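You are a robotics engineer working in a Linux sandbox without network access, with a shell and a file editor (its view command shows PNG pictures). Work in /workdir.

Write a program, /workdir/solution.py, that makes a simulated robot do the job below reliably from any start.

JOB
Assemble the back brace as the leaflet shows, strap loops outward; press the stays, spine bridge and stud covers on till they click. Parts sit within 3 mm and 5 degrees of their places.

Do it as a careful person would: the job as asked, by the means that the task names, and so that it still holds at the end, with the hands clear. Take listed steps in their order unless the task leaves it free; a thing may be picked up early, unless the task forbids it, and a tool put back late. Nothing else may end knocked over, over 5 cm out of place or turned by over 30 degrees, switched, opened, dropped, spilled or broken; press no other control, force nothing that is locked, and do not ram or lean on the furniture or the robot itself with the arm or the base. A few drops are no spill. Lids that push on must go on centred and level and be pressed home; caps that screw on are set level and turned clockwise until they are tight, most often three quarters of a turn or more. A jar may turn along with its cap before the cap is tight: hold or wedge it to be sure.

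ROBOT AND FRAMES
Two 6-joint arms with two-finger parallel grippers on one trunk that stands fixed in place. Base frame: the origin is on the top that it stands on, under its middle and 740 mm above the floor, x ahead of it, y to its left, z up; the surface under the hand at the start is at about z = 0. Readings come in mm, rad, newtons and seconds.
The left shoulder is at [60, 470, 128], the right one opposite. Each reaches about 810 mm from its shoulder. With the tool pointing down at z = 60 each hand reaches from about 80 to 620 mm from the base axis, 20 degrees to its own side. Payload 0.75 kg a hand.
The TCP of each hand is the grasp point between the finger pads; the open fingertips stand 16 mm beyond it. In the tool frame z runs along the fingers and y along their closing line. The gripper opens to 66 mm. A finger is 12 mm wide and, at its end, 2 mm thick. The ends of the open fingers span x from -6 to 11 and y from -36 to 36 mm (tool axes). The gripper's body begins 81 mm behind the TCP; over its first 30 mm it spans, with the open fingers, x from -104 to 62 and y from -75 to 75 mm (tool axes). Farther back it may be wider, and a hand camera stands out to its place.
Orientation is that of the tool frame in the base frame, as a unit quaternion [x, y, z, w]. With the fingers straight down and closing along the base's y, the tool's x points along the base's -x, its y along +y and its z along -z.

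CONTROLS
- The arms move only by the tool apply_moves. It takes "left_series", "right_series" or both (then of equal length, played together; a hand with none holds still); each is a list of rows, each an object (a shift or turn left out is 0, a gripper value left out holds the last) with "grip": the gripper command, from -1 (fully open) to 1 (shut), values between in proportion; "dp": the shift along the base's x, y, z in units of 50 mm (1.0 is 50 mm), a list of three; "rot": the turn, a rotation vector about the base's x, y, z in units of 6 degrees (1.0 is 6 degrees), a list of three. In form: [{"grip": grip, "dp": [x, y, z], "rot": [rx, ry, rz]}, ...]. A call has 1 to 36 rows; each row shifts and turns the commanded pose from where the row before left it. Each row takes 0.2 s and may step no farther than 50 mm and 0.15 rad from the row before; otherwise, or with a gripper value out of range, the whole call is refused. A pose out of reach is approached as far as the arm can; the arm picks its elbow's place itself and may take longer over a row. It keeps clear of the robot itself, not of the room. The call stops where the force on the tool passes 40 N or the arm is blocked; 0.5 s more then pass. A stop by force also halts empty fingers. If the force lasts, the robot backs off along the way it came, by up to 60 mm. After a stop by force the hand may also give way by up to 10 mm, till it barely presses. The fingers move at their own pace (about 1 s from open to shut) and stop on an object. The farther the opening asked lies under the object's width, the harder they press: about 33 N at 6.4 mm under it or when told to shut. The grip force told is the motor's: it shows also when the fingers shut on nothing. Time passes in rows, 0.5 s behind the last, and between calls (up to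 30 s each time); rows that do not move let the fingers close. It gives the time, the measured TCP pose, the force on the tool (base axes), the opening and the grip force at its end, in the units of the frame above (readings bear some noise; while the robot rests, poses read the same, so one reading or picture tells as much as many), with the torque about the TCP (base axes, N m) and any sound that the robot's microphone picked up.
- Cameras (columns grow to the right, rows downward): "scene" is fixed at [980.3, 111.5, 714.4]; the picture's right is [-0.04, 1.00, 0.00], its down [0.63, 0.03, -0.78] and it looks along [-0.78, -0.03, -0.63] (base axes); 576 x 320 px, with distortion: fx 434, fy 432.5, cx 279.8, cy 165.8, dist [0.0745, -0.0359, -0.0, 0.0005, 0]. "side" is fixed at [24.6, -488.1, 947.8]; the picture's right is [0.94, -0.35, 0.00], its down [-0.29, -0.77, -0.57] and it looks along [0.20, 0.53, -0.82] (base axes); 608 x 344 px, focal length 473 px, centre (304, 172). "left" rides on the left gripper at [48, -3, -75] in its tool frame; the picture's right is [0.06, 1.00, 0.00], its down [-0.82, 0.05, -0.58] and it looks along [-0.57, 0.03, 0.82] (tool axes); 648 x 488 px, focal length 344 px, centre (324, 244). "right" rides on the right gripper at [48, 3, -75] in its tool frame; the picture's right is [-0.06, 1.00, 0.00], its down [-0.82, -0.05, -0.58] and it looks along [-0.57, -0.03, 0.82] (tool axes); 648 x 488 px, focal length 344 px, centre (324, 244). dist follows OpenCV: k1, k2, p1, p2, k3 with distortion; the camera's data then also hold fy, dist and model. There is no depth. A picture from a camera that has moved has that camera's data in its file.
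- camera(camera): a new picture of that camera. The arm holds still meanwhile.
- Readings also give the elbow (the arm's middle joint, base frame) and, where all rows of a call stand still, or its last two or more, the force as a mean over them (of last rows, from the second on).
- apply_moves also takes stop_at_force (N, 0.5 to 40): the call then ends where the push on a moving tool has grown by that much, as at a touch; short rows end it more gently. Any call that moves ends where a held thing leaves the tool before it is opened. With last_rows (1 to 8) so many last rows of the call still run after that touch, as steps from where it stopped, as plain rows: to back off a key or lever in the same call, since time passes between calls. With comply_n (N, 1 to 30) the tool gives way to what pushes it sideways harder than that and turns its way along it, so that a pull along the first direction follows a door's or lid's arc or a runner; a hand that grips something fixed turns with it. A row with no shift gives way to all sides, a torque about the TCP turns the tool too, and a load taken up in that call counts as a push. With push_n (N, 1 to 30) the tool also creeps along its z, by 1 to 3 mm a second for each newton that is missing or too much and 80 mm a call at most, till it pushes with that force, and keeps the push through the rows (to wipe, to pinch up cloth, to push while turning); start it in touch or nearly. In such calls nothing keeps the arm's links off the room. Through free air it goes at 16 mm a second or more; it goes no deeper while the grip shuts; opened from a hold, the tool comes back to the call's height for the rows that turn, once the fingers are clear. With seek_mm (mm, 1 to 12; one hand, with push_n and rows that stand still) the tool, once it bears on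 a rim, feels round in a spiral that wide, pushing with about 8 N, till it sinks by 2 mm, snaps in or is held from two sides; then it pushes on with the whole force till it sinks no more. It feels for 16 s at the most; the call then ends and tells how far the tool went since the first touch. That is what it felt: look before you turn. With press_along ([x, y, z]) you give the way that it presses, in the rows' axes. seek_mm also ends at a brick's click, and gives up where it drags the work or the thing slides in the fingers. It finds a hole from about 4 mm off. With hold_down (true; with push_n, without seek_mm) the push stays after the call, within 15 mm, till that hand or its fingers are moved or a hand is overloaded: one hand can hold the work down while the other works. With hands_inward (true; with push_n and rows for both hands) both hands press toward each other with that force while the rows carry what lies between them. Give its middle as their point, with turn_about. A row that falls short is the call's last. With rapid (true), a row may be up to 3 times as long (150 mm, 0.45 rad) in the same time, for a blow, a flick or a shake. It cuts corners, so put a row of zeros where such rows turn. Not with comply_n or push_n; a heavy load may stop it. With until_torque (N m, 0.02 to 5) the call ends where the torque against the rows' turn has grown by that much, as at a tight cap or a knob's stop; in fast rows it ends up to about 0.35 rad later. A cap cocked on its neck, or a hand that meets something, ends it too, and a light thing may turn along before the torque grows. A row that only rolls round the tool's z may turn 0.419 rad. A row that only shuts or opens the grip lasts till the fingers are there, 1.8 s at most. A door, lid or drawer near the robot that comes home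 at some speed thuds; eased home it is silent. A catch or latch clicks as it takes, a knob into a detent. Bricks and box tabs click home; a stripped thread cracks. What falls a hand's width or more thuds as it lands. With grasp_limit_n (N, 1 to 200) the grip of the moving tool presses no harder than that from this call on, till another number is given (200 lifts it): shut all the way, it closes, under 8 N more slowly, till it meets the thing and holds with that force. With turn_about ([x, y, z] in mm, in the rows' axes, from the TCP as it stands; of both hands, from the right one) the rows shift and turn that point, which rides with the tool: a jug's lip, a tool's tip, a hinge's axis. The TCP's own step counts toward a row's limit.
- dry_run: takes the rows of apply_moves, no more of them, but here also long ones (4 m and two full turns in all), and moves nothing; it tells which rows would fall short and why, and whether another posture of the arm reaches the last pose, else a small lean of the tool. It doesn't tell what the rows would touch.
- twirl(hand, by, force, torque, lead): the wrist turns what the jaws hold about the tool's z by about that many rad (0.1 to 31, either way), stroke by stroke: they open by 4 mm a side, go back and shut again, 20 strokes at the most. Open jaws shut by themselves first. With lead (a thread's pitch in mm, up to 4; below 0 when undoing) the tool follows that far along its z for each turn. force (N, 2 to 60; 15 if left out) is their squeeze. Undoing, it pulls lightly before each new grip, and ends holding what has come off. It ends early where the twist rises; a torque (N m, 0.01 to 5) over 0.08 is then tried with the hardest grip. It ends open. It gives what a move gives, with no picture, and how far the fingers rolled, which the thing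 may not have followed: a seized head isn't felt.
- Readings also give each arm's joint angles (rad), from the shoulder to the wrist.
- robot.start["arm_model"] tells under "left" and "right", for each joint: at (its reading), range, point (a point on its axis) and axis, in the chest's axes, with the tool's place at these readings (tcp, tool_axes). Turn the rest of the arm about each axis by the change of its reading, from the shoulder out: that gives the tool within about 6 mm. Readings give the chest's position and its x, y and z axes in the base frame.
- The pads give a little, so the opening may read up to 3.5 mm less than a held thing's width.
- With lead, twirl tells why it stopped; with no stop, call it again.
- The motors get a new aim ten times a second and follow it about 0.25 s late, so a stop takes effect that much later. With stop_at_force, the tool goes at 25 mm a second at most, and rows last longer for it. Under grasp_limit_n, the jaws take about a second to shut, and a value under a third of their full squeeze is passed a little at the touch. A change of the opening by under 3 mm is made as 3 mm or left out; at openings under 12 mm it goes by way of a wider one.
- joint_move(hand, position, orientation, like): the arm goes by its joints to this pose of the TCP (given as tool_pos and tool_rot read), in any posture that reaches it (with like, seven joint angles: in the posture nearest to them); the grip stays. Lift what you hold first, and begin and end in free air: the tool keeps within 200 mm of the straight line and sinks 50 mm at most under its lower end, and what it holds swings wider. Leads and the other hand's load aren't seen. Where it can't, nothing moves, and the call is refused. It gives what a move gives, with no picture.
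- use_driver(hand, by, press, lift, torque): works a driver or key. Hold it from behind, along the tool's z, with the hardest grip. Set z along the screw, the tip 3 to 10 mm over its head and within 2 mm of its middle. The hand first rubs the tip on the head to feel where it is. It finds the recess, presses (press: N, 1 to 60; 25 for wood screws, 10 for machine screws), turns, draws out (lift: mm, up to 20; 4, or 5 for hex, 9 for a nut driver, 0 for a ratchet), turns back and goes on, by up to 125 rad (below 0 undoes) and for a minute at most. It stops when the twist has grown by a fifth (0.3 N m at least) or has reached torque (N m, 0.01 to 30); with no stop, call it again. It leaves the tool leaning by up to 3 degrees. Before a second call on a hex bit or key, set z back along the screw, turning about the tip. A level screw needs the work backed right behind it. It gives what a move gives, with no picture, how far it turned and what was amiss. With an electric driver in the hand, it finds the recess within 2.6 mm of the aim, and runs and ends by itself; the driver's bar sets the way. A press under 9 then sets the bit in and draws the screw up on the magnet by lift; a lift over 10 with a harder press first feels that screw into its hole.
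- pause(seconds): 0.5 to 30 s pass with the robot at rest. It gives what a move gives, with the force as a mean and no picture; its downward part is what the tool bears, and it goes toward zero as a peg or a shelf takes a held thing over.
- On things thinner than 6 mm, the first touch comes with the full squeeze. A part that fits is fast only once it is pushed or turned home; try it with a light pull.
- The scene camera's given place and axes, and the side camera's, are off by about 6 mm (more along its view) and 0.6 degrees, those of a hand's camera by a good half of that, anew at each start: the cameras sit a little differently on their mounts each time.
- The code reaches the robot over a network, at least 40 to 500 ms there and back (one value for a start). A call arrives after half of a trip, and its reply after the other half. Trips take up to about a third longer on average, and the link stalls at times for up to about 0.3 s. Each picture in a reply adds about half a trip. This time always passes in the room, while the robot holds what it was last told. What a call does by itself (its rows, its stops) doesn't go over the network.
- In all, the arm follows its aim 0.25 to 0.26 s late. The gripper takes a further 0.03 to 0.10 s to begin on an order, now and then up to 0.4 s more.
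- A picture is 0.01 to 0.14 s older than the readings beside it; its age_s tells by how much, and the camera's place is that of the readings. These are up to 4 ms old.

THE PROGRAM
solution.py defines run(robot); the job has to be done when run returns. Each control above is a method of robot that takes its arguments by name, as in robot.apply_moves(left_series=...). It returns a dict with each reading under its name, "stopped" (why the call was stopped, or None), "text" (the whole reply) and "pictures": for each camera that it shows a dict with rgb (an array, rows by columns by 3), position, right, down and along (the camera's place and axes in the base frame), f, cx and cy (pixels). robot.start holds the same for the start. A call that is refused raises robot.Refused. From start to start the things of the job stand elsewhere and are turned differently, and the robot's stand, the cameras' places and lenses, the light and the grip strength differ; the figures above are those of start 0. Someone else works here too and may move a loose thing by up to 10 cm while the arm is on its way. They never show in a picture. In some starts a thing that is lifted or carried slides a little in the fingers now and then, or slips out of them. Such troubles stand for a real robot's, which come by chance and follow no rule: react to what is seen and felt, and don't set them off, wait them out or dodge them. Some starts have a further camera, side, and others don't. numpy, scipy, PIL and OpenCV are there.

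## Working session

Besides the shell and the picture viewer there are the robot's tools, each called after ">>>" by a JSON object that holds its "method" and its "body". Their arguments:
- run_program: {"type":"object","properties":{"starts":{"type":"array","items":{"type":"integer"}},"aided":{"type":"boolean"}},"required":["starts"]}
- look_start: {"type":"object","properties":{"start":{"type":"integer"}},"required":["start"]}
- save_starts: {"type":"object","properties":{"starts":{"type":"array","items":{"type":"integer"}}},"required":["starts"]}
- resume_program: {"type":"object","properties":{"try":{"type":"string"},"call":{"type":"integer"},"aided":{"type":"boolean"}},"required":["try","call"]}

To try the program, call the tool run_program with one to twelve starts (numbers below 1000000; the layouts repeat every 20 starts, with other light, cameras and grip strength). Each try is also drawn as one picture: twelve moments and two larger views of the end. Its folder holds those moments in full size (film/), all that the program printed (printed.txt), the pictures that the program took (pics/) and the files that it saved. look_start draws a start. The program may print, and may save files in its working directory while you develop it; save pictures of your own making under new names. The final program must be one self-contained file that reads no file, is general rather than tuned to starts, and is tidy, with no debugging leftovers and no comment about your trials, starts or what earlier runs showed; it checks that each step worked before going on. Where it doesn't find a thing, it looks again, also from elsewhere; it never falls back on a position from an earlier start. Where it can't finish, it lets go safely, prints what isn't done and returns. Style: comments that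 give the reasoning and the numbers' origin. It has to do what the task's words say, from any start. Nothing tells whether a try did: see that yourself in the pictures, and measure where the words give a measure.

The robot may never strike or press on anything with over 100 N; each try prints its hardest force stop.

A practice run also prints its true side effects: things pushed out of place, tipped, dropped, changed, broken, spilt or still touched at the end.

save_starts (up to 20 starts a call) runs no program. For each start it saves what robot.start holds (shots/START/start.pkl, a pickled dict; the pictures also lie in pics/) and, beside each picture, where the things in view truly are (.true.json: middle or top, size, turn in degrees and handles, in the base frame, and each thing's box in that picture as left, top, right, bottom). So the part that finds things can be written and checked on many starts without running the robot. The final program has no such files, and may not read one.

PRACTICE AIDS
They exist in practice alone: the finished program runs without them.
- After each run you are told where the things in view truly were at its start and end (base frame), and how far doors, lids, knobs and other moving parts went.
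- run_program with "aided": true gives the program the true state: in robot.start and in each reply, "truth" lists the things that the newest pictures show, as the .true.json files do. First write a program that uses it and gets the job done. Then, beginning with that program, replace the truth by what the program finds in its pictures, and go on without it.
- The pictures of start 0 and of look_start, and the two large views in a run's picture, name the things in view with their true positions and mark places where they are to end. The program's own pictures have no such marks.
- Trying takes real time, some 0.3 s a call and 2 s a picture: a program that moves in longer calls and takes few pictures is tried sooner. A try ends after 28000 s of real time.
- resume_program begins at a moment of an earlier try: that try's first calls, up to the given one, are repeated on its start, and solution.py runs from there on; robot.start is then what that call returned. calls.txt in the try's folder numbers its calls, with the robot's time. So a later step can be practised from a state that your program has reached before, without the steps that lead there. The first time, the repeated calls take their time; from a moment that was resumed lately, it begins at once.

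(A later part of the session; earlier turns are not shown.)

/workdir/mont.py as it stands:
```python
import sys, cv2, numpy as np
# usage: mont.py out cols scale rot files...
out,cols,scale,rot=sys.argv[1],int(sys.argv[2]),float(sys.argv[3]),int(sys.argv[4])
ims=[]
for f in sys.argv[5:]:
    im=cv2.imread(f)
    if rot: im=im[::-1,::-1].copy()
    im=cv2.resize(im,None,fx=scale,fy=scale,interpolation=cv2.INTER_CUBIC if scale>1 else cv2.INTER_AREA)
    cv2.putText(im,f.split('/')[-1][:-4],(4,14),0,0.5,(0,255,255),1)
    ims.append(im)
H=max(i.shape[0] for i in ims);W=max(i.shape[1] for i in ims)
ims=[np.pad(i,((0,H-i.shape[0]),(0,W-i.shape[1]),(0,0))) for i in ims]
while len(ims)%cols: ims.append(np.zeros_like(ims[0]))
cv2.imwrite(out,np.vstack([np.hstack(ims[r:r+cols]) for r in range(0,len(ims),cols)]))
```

View /tmp/a.png

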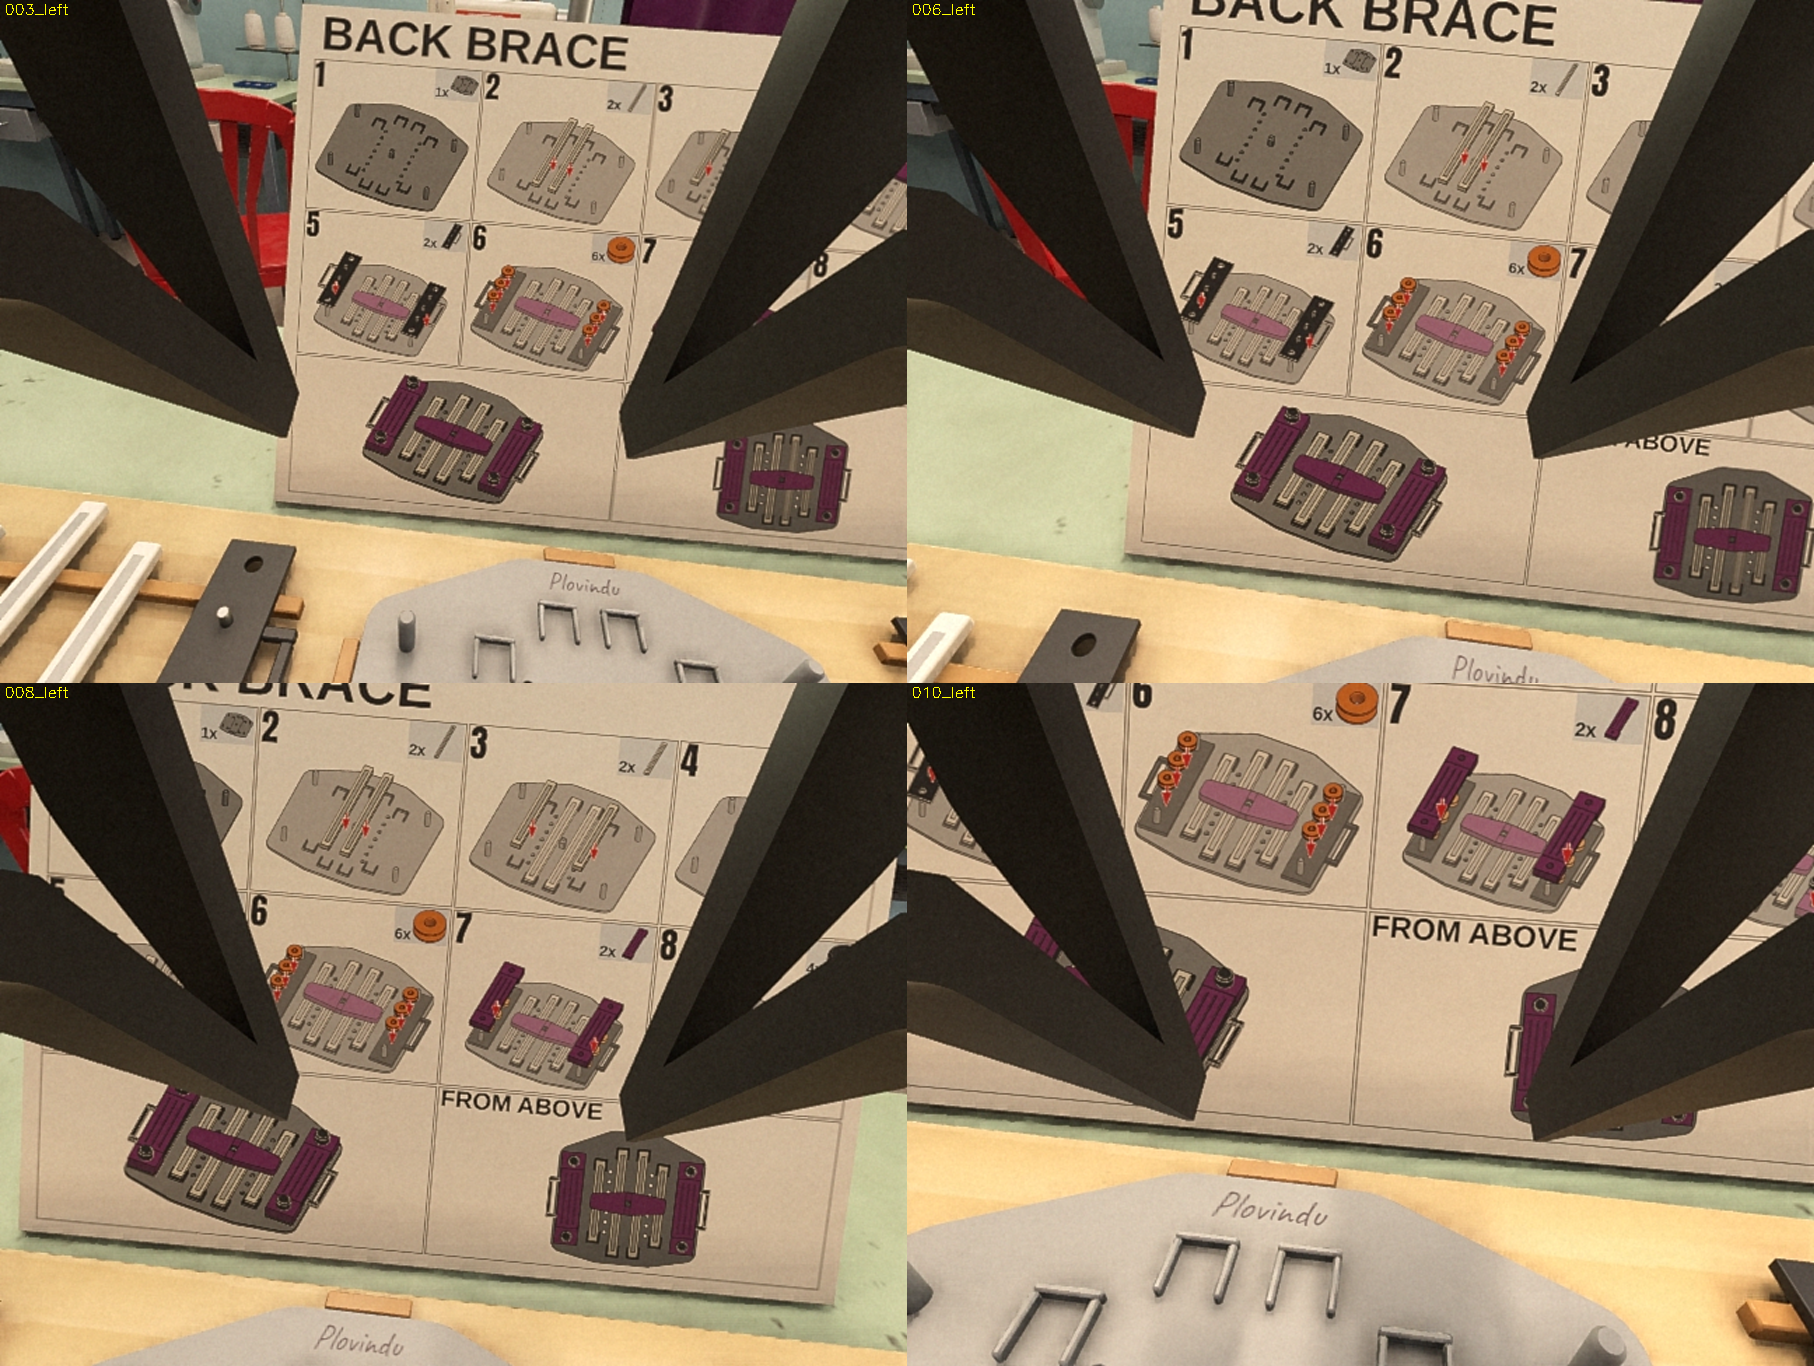

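View /tmp/b.png

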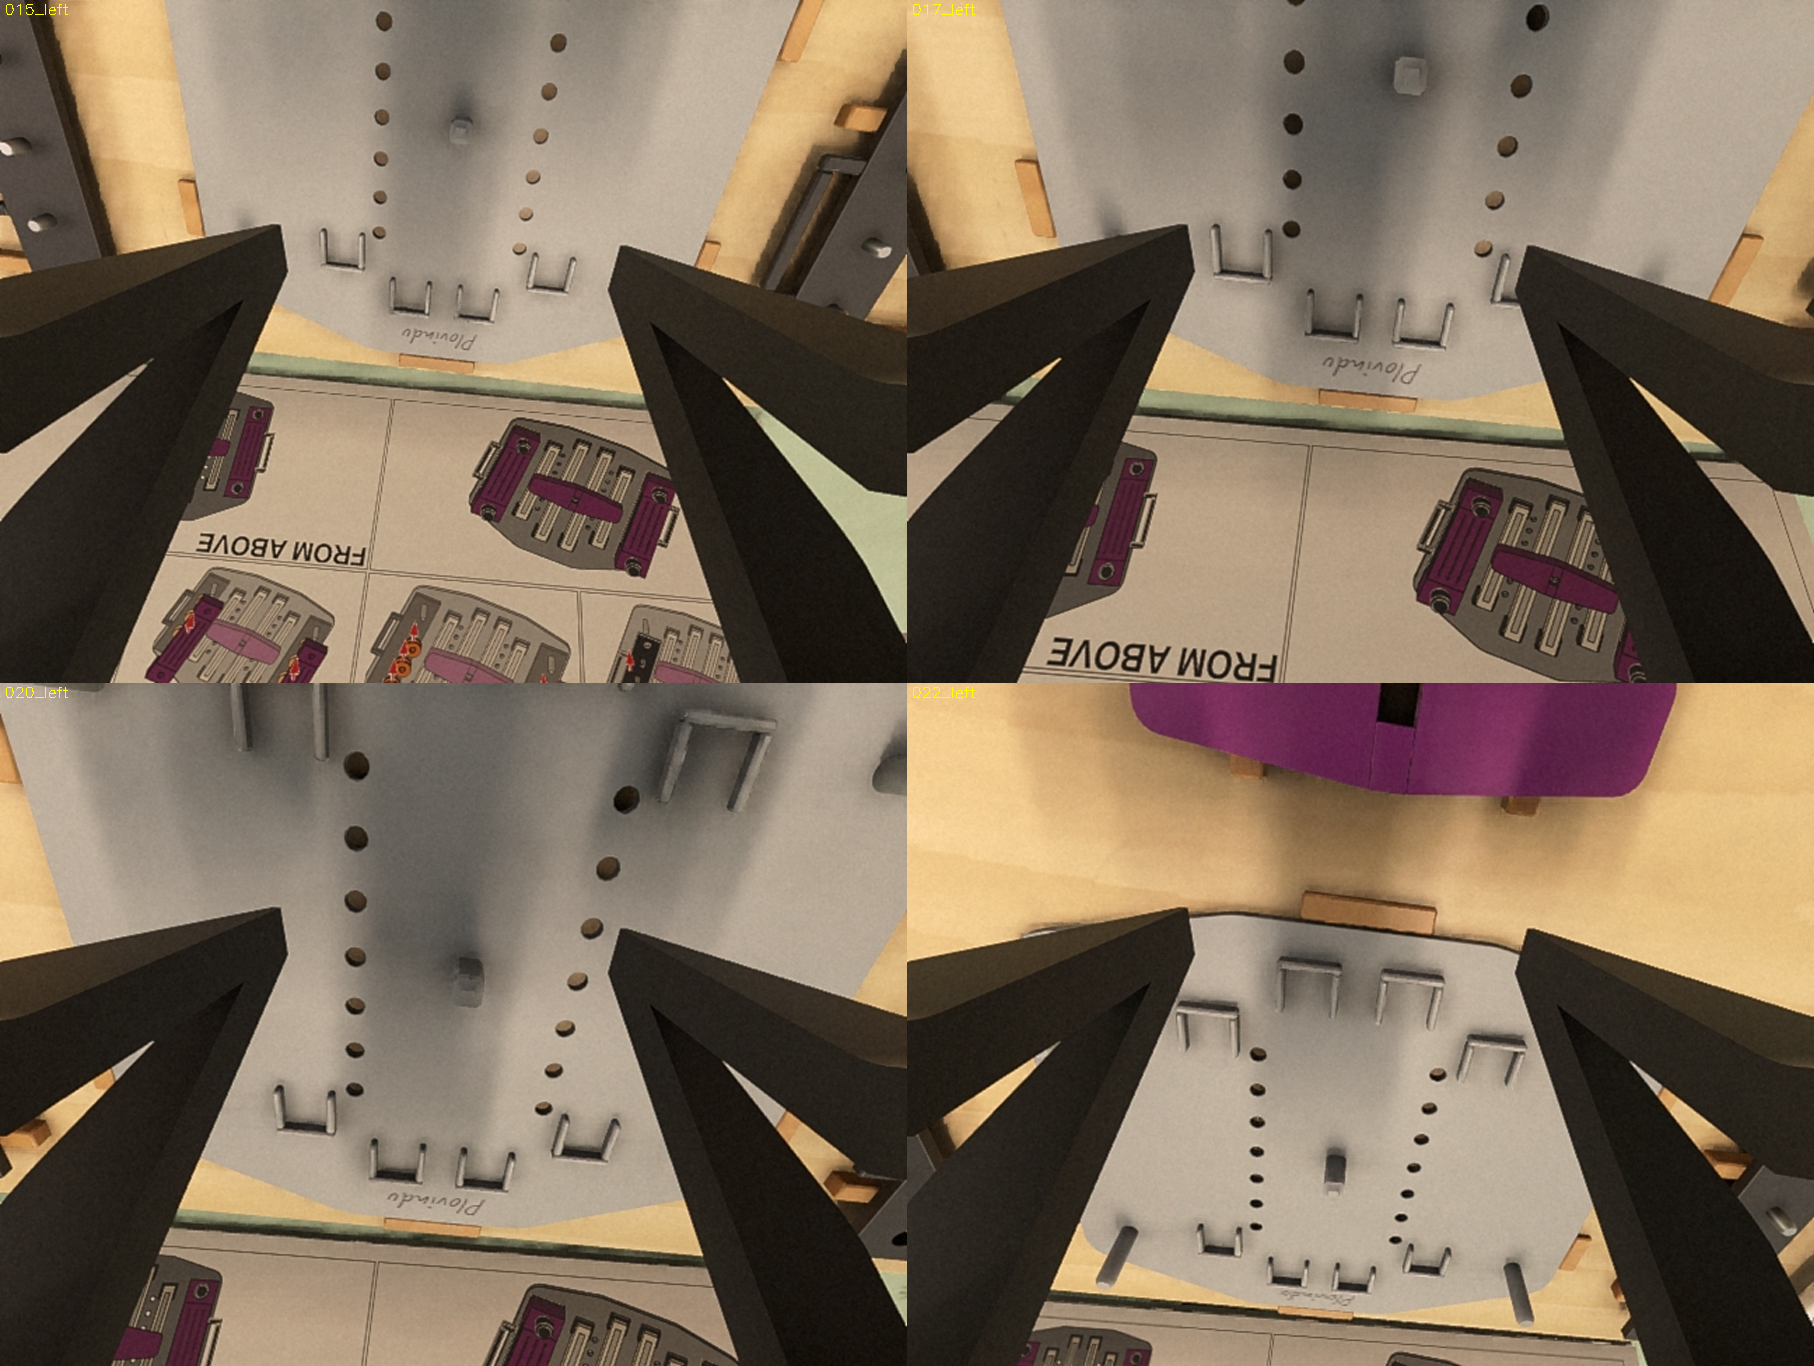

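View /tmp/c.png

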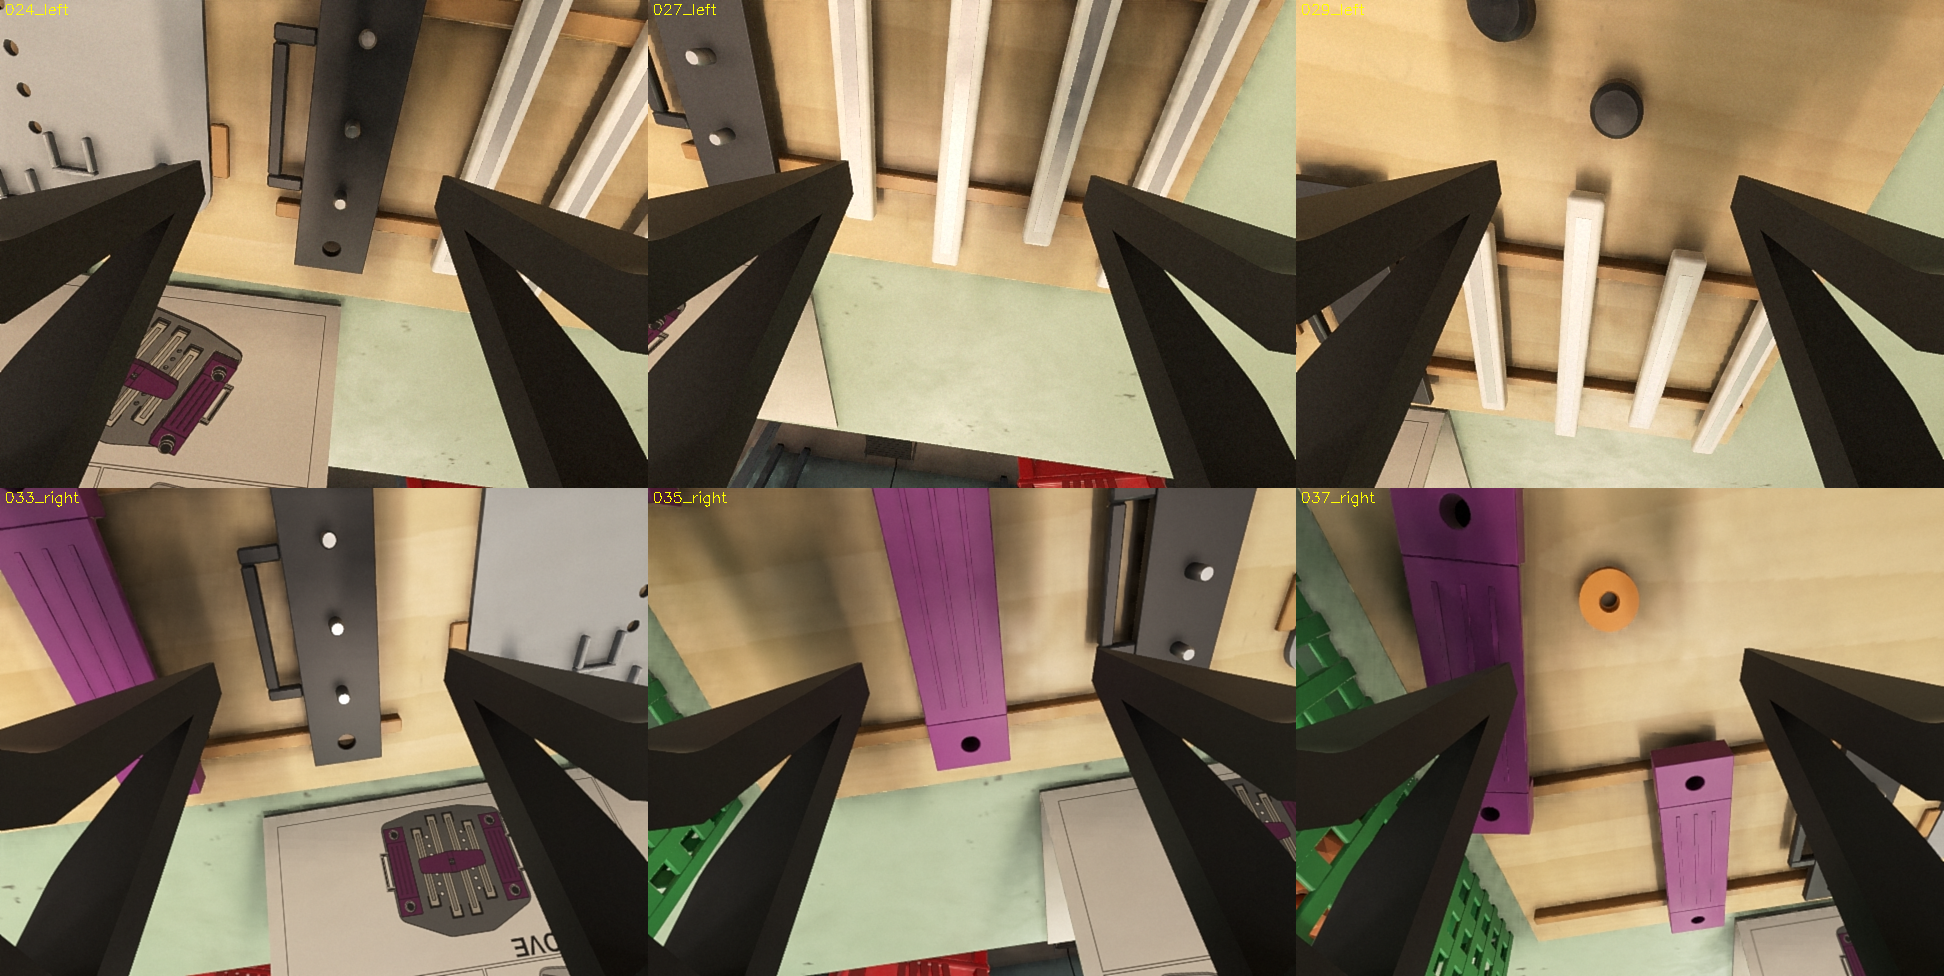

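```bash
cd /workdir; cat > /tmp/q.py <<'E'
import pickle, numpy as np
from scipy.spatial.transform import Rotation as Rot
np.set_printoptions(precision=3,suppress=True,linewidth=200)
for i in range(20):
    s=pickle.load(open(f'shots/{i}/start.pkl','rb'))
    for h in ['left','right']:
        p=s['pictures'][h]; R=Rot.from_quat(s[h+'_tool_rot']).as_matrix()
        print(i,h,R.T@(p['position']-s[h+'_tool_pos']),R.T@p['right'],R.T@p['along'],p['f'],p['cx'],p['cy'],p.get('fy'),p.get('dist'),p['rgb'].mean((0,1)).round(0))
    if i in(1,2): print(s['arm_model']['left'])
E
python3 /tmp/q.py
```

```text
0 left [ 47.728  -2.787 -74.491] [ 0.062  0.998 -0.   ] [-0.573  0.036  0.819] 344.0 324.0 244.0 None None [154. 132. 103.]
0 right [ 48.577   2.993 -74.686] [-0.058  0.998 -0.   ] [-0.573 -0.033  0.819] 344.0 324.0 244.0 None None [142. 124. 104.]
1 left [ 48.12   -2.885 -74.502] [0.06  0.998 0.001] [-0.575  0.034  0.818] 344.0 324.0 244.0 None None [126. 114.  95.]
1 right [ 47.238   3.284 -74.907] [-0.061  0.998 -0.001] [-0.575 -0.034  0.818] 344.0 324.0 244.0 None None [114. 102.  86.]
{'at': [0.9533, 0.53407, 0.0, 0.84387, 0.00087, 1.78722, 0.94579], 'range': [[-3.05433, 3.05433], [-1.81514, 1.22173], [0.0, 0.0], [0.03491, 3.10669], [-3.05433, 3.05433], [-1.8326, 2.19911], [-3.05433, 3.05433]], 'point': [[60.0, 470.0, -48.0], [60.0, 470.0, 0.0], [60.0, 470.0, 0.0], [178.1, 303.7, 227.9], [291.7, 143.6, 266.3], [348.6, 63.6, 285.4], [347.1, 65.6, 180.7]], 'axis': [[0.0, 0.0, -1.0], [0.8154, 0.579, 0.0], [0.0, 0.0, 0.0], [0.8154, 0.579, 0.0], [-0.5682, 0.8003, -0.1916], [0.8155, 0.5788, -0.0009], [0.0144, -0.0188, 0.9997]], 'slides': [False, False, False, False, False, False, False], 'tcp': [345.8, 67.4, 85.7], 'tool_axes': [[-0.9999, 0.0068, 0.0138], [0.0071, 0.9998, 0.0187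], [-0.0136, 0.0188, -0.9997]]}
2 left [ 48.075  -2.84  -74.285] [ 0.062  0.998 -0.001] [-0.574  0.036  0.818] 344.0 324.0 244.0 None None [153. 145. 129.]
2 right [ 47.383   2.282 -74.595] [-0.059  0.998 -0.001] [-0.574 -0.033  0.818] 344.0 324.0 244.0 None None [156. 136. 115.]
{'at': [0.70895, 0.13003, 0.0, 1.45089, -0.00035, 1.58266, 0.70354], 'range': [[-3.05433, 3.05433], [-1.81514, 1.22173], [0.0, 0.0], [0.03491, 3.10669], [-3.05433, 3.05433], [-1.8326, 2.19911], [-3.05433, 3.05433]], 'point': [[60.0, 470.0, -48.0], [60.0, 470.0, 0.0], [60.0, 470.0, 0.0], [134.3, 406.2, 289.8], [286.1, 276.0, 287.8], [362.0, 210.9, 286.8], [360.3, 212.5, 182.0]], 'axis': [[0.0, 0.0, -1.0], [0.6511, 0.759, 0.0], [0.0, 0.0, 0.0], [0.6511, 0.759, 0.0], [-0.759, 0.651, 0.0101], [0.6511, 0.759, 0.0004], [0.0165, -0.0146, 0.9998]], 'slides': [False, False, False, False, False, False, False], 'tcp': [358.8, 213.9, 87.1], 'tool_axes': [[-0.9999, 0.0045, 0.0158], [0.0047, 0.9999, 0.0145], [-0.0157, 0.0146, -0.9998]]}
3 left [ 48.087  -2.999 -74.281] [ 0.057  0.998 -0.001] [-0.574  0.033  0.818] 344.0 324.0 244.0 None None [157. 143. 126.]
3 right [ 47.407   3.77  -74.815] [-0.062  0.998  0.001] [-0.572 -0.036  0.819] 344.0 324.0 244.0 None None [166. 145. 121.]
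4 left [ 47.712  -2.977 -74.393] [ 0.061  0.998 -0.001] [-0.576  0.036  0.817] 344.0 324.0 244.0 None None [129. 110.  93.]
4 right [ 47.144   3.442 -74.802] [-0.06   0.998 -0.002] [-0.574 -0.033  0.818] 344.0 324.0 244.0 None None [137. 121. 101.]
5 left [ 47.992  -3.095 -74.468] [0.061 0.998 0.   ] [-0.574  0.034  0.818] 344.0 324.0 244.0 None None [150. 137. 117.]
5 right [ 47.903   3.65  -74.664] [-0.059  0.998 -0.001] [-0.573 -0.033  0.819] 344.0 324.0 244.0 None None [108. 101.  75.]
6 left [ 47.911  -3.078 -74.508] [0.062 0.998 0.003] [-0.574  0.034  0.818] 344.0 324.0 244.0 None None [144. 133. 118.]
6 right [ 47.575   3.633 -74.604] [-0.06   0.998  0.002] [-0.574 -0.036  0.818] 344.0 324.0 244.0 None None [147. 127. 116.]
7 left [ 47.774  -2.842 -74.293] [0.062 0.998 0.001] [-0.573  0.035  0.819] 344.0 324.0 244.0 None None [138. 123. 100.]
7 right [ 47.283   2.68  -74.689] [-0.059  0.998  0.001] [-0.574 -0.035  0.818] 344.0 324.0 244.0 None None [141. 126. 105.]
8 left [ 47.774  -2.998 -73.885] [ 0.059  0.998 -0.002] [-0.574  0.035  0.818] 344.0 324.0 244.0 None None [142. 128. 109.]
8 right [ 47.767   3.728 -74.808] [-0.062  0.998 -0.001] [-0.573 -0.035  0.819] 344.0 324.0 244.0 None None [140. 129. 112.]
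9 left [ 48.22   -2.688 -74.397] [0.062 0.998 0.002] [-0.574  0.034  0.818] 344.0 324.0 244.0 None None [128. 113.  93.]
9 right [ 47.341   2.486 -74.681] [-0.059  0.998  0.002] [-0.575 -0.035  0.817] 344.0 324.0 244.0 None None [113.  98.  78.]
10 left [ 48.226  -2.791 -74.384] [0.061 0.998 0.001] [-0.576  0.034  0.817] 344.0 324.0 244.0 None None [122. 110.  96.]
10 right [ 47.224   2.525 -74.6  ] [-0.059  0.998 -0.   ] [-0.576 -0.034  0.817] 344.0 324.0 244.0 None None [96. 84. 74.]
11 left [ 48.015  -2.89  -74.088] [0.062 0.998 0.001] [-0.573  0.035  0.819] 344.0 324.0 244.0 None None [118. 107.  92.]
11 right [ 48.267   3.485 -74.588] [-0.06   0.998  0.001] [-0.573 -0.036  0.819] 344.0 324.0 244.0 None None [124. 109.  94.]
12 left [ 47.724  -2.99  -74.294] [ 0.061  0.998 -0.   ] [-0.576  0.035  0.817] 344.0 324.0 244.0 None None [162. 145. 128.]
12 right [ 47.726   3.483 -74.702] [-0.058  0.998 -0.   ] [-0.575 -0.033  0.817] 344.0 324.0 244.0 None None [139. 127. 111.]
13 left [ 47.934  -2.994 -74.58 ] [0.06  0.998 0.003] [-0.572  0.032  0.82 ] 344.0 324.0 244.0 None None [123. 111.  95.]
13 right [ 47.523   3.024 -74.805] [-0.061  0.998  0.002] [-0.573 -0.037  0.819] 344.0 324.0 244.0 None None [117. 105.  90.]
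14 left [ 47.819  -2.946 -74.   ] [0.061 0.998 0.001] [-0.574  0.034  0.818] 344.0 324.0 244.0 None None [134. 121. 101.]
14 right [ 48.372   3.133 -74.79 ] [-0.059  0.998  0.   ] [-0.573 -0.034  0.819] 344.0 324.0 244.0 None None [132. 116.  96.]
15 left [ 47.821  -2.588 -74.388] [ 0.059  0.998 -0.   ] [-0.574  0.034  0.818] 344.0 324.0 244.0 None None [158. 146. 124.]
15 right [ 48.579   3.238 -74.773] [-0.062  0.998 -0.   ] [-0.573 -0.036  0.819] 344.0 324.0 244.0 None None [134. 135. 124.]
16 left [ 47.925  -2.893 -74.394] [0.058 0.998 0.   ] [-0.572  0.033  0.82 ] 344.0 324.0 244.0 None None [141. 130. 107.]
16 right [ 47.476   3.432 -74.603] [-0.06   0.998 -0.001] [-0.573 -0.034  0.819] 344.0 324.0 244.0 None None [141. 127. 114.]
17 left [ 47.918  -3.133 -74.501] [0.06  0.998 0.   ] [-0.574  0.034  0.818] 344.0 324.0 244.0 None None [136. 133. 127.]
17 right [ 48.788   2.842 -74.675] [-0.059  0.998 -0.   ] [-0.573 -0.034  0.819] 344.0 324.0 244.0 None None [133. 120. 116.]
18 left [ 47.927  -3.136 -74.602] [0.061 0.998 0.002] [-0.575  0.034  0.818] 344.0 324.0 244.0 None None [171. 156. 134.]
18 right [ 48.369   3.531 -74.708] [-0.059  0.998  0.001] [-0.576 -0.035  0.817] 344.0 324.0 244.0 None None [112.  96.  84.]
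19 left [ 47.685  -2.89  -74.485] [0.06  0.998 0.   ] [-0.574  0.035  0.818] 344.0 324.0 244.0 None None [157. 151. 136.]
19 right [ 48.627   3.289 -74.704] [-0.06   0.998 -0.001] [-0.574 -0.034  0.818] 344.0 324.0 244.0 None None [142. 129. 116.]
```

View /tmp/m_right_0.png

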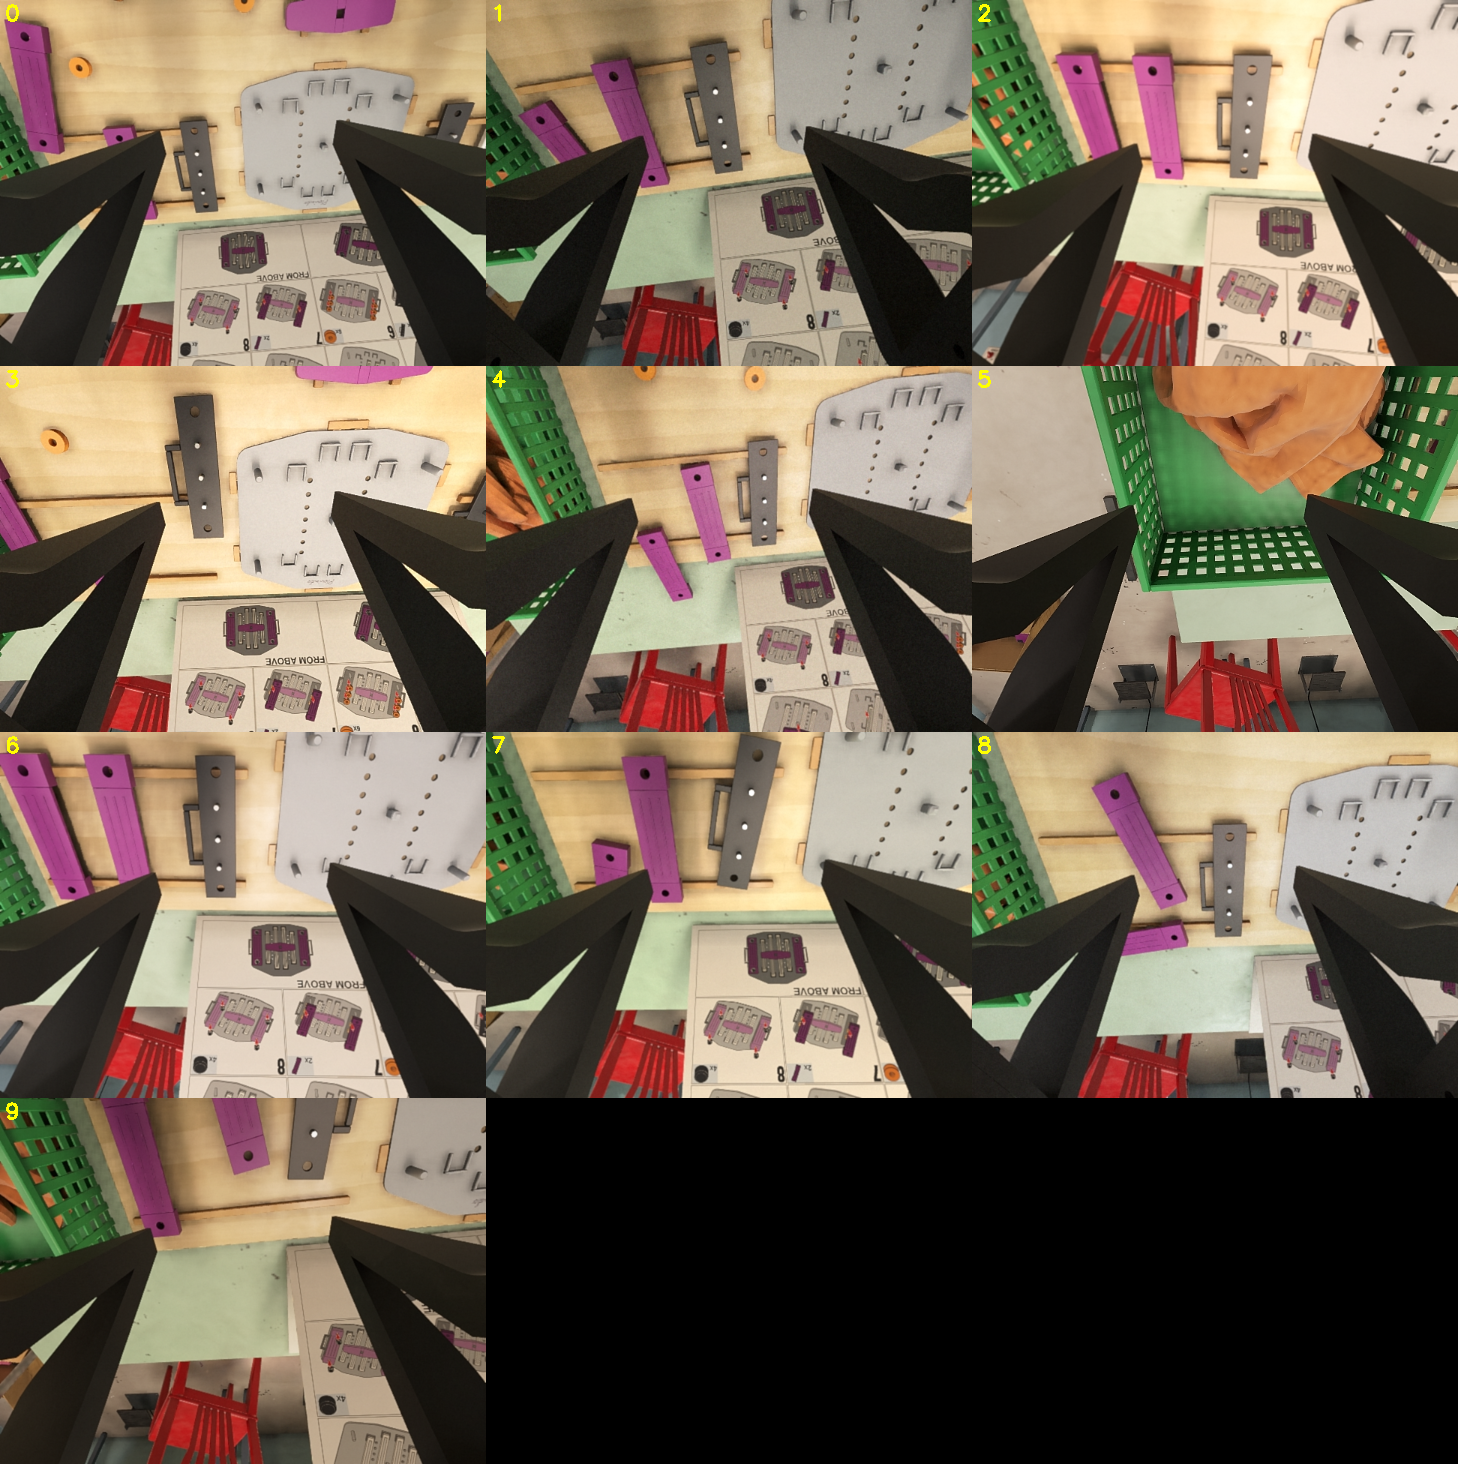

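View /tmp/m_left_1.png

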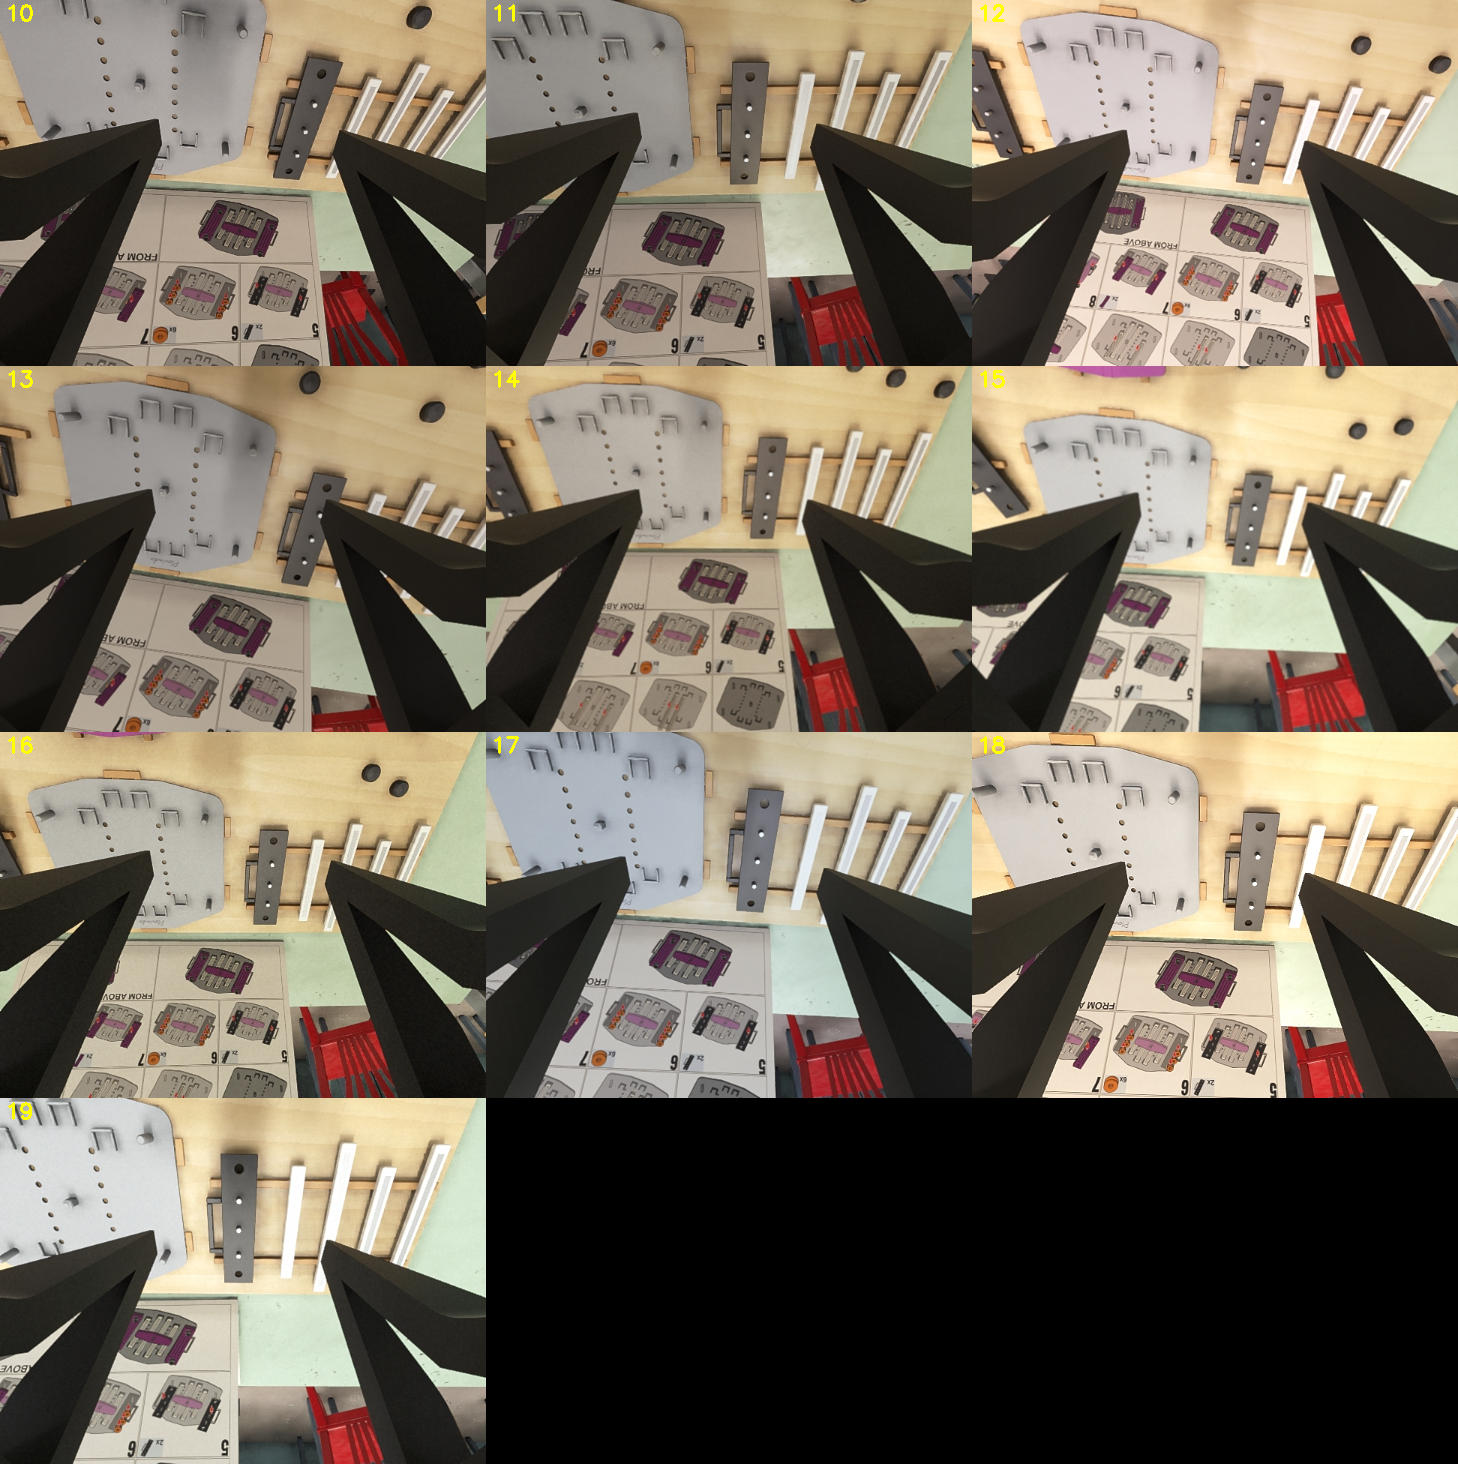

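```bash
cd /workdir; mkdir -p dev
cat > dev/rec.py <<'E'
import pickle, numpy as np
from scipy.spatial.transform import Rotation as Rot
class Rec:
    """records every call (without pixels) to log.pkl"""
    def __init__(s,robot):
        s._r=robot; s.start=robot.start; s.Refused=robot.Refused; s._f=open('log.pkl','wb'); s.n=0
        s._put('start',{},robot.start)
    def _put(s,name,kw,r):
        r=dict(r); r['pictures']={c:{k:v for k,v in p.items() if k!='rgb'} for c,p in r.get('pictures',{}).items()}
        pickle.dump((name,kw,r),s._f); s._f.flush()
    def __getattr__(s,name):
        f=getattr(s._r,name)
        def call(**kw):
            s.n+=1
            r=f(**kw); s._put(name,kw,r); return r
        return call
def load(d):
    out=[]; f=open(d+'/log.pkl','rb')
    while True:
        try: out.append(pickle.load(f))
        except (EOFError,pickle.UnpicklingError): return out
DOWN=np.array([[-1.,0,0],[0,1,0],[0,0,-1]])
def ori(yaw=0,pitch=0,roll=0):
    return Rot.from_euler('ZYX',[yaw,-pitch,roll],degrees=True).as_matrix()@DOWN
class Simple:
    def __init__(s,robot):
        s.robot=Rec(robot); s.r=robot.start
        s.cmd={h:s.pose(h) for h in('left','right')}; s.yaw={'left':[0,0,0],'right':[0,0,0]}
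    def pose(s,h): return np.array(s.r[h+'_tool_pos']),Rot.from_quat(s.r[h+'_tool_rot']).as_matrix()
    def go(s,h,p,ypr=None,grip=None,step=30,**kw):
        p0,R0=s.cmd[h]; y0=np.array(s.yaw[h],float); y1=y0 if ypr is None else np.array(ypr,float)
        d=np.array(p)-p0
        n=int(max(1,np.ceil(np.linalg.norm(d)/step),np.ceil(np.linalg.norm(y1-y0)/7)))
        rows=[]
        for i in range(n):
            R=ori(*(y0+(y1-y0)*(i+1)/n)); w=Rot.from_matrix(R@R0.T).as_rotvec(); R0=R
            rows.append({'dp':list(d/n/50),'rot':list(w/np.radians(6))})
            if grip is not None: rows[-1]['grip']=grip
        s.r=s.robot.apply_moves(**{h+'_series':rows},**kw); s.cmd[h]=(np.array(p,float),R0); s.yaw[h]=y1
        if s.r['stopped']: print('STOP',s.r['stopped'])
        return s.r
    def grip(s,h,g):
        s.r=s.robot.apply_moves(**{h+'_series':[{'grip':g}]}); return s.r
    def pic(s,h): return s.robot.camera(camera=h)['pictures'][h]
E
cat > solution.py <<'E'
import sys; sys.path.insert(0,'/workdir/dev')
from rec import *
def run(robot):
    S=Simple(robot); rng=np.random.default_rng(0)
    car=[t for t in robot.start['truth'] if t['name']=='pulley carrier']
    py=max(t['centre'][1] for t in car)-175
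    h,o,sg=('left','right',1) if py>0 else ('right','left',-1)
    S.go(o,[250,-sg*380,260],[0,0,0])
    for g in [-1,-0.6,-0.2,0.2,0.6,1]:
        S.grip(h,g); print(g,S.r[h+'_grip_width'],S.r[h+'_grip_force'])
        if g==-1: S.go(h,[300,py+sg*20,110],[0,0,0])
        S.pic(h)
    S.grip(h,-1)
    V=[(350,0,180,0,10,0),(400,30,150,0,15,0),(400,90,100,0,0,0),(350,90,80,0,0,0),(320,40,70,0,20,0),(400,20,80,0,20,0),
       (400,100,90,-45,10,0),(400,100,90,-90,10,0),(380,60,130,-90,15,0),(440,90,80,-90,20,0),(360,90,80,-90,0,0),
       (400,60,110,-135,0,0),(420,60,110,-180,0,0),(440,90,90,-180,-10,0),(380,60,80,-180,-15,0),(380,40,140,-180,-15,0),
       (380,60,110,-90,0,0),(380,60,110,0,0,0),(380,60,110,45,0,0),(380,60,110,90,-10,0),(390,120,90,90,0,0),(300,60,160,30,0,0),
       (260,0,130,0,0,0),(240,0,80,0,0,0),(260,20,100,-90,10,0),(250,30,110,-180,0,0),(250,30,110,-90,0,0),(200,0,200,0,0,0)]
    for x,y,z,a,b,c in V:
        S.go(h,[x,py+sg*y,z],[sg*a,b,c]); S.pic(h)
    # friction: random small steps
    S.go(h,[380,py+sg*90,110],[0,10,0])
    p=np.array([380,py+sg*90,110.])
    for i in range(60):
        d=rng.normal(size=3)*rng.choice([1,3,8]); q=p+d
        S.go(h,q,[rng.normal(),10+rng.normal(),rng.normal()])
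        if i%6==0: S.pic(h)
    S.r=S.robot.pause(seconds=5); S.r=S.robot.pause(seconds=5); S.r=S.robot.pause(seconds=20)
    print(S.r['text'])
E
```

```text
(no output)
```

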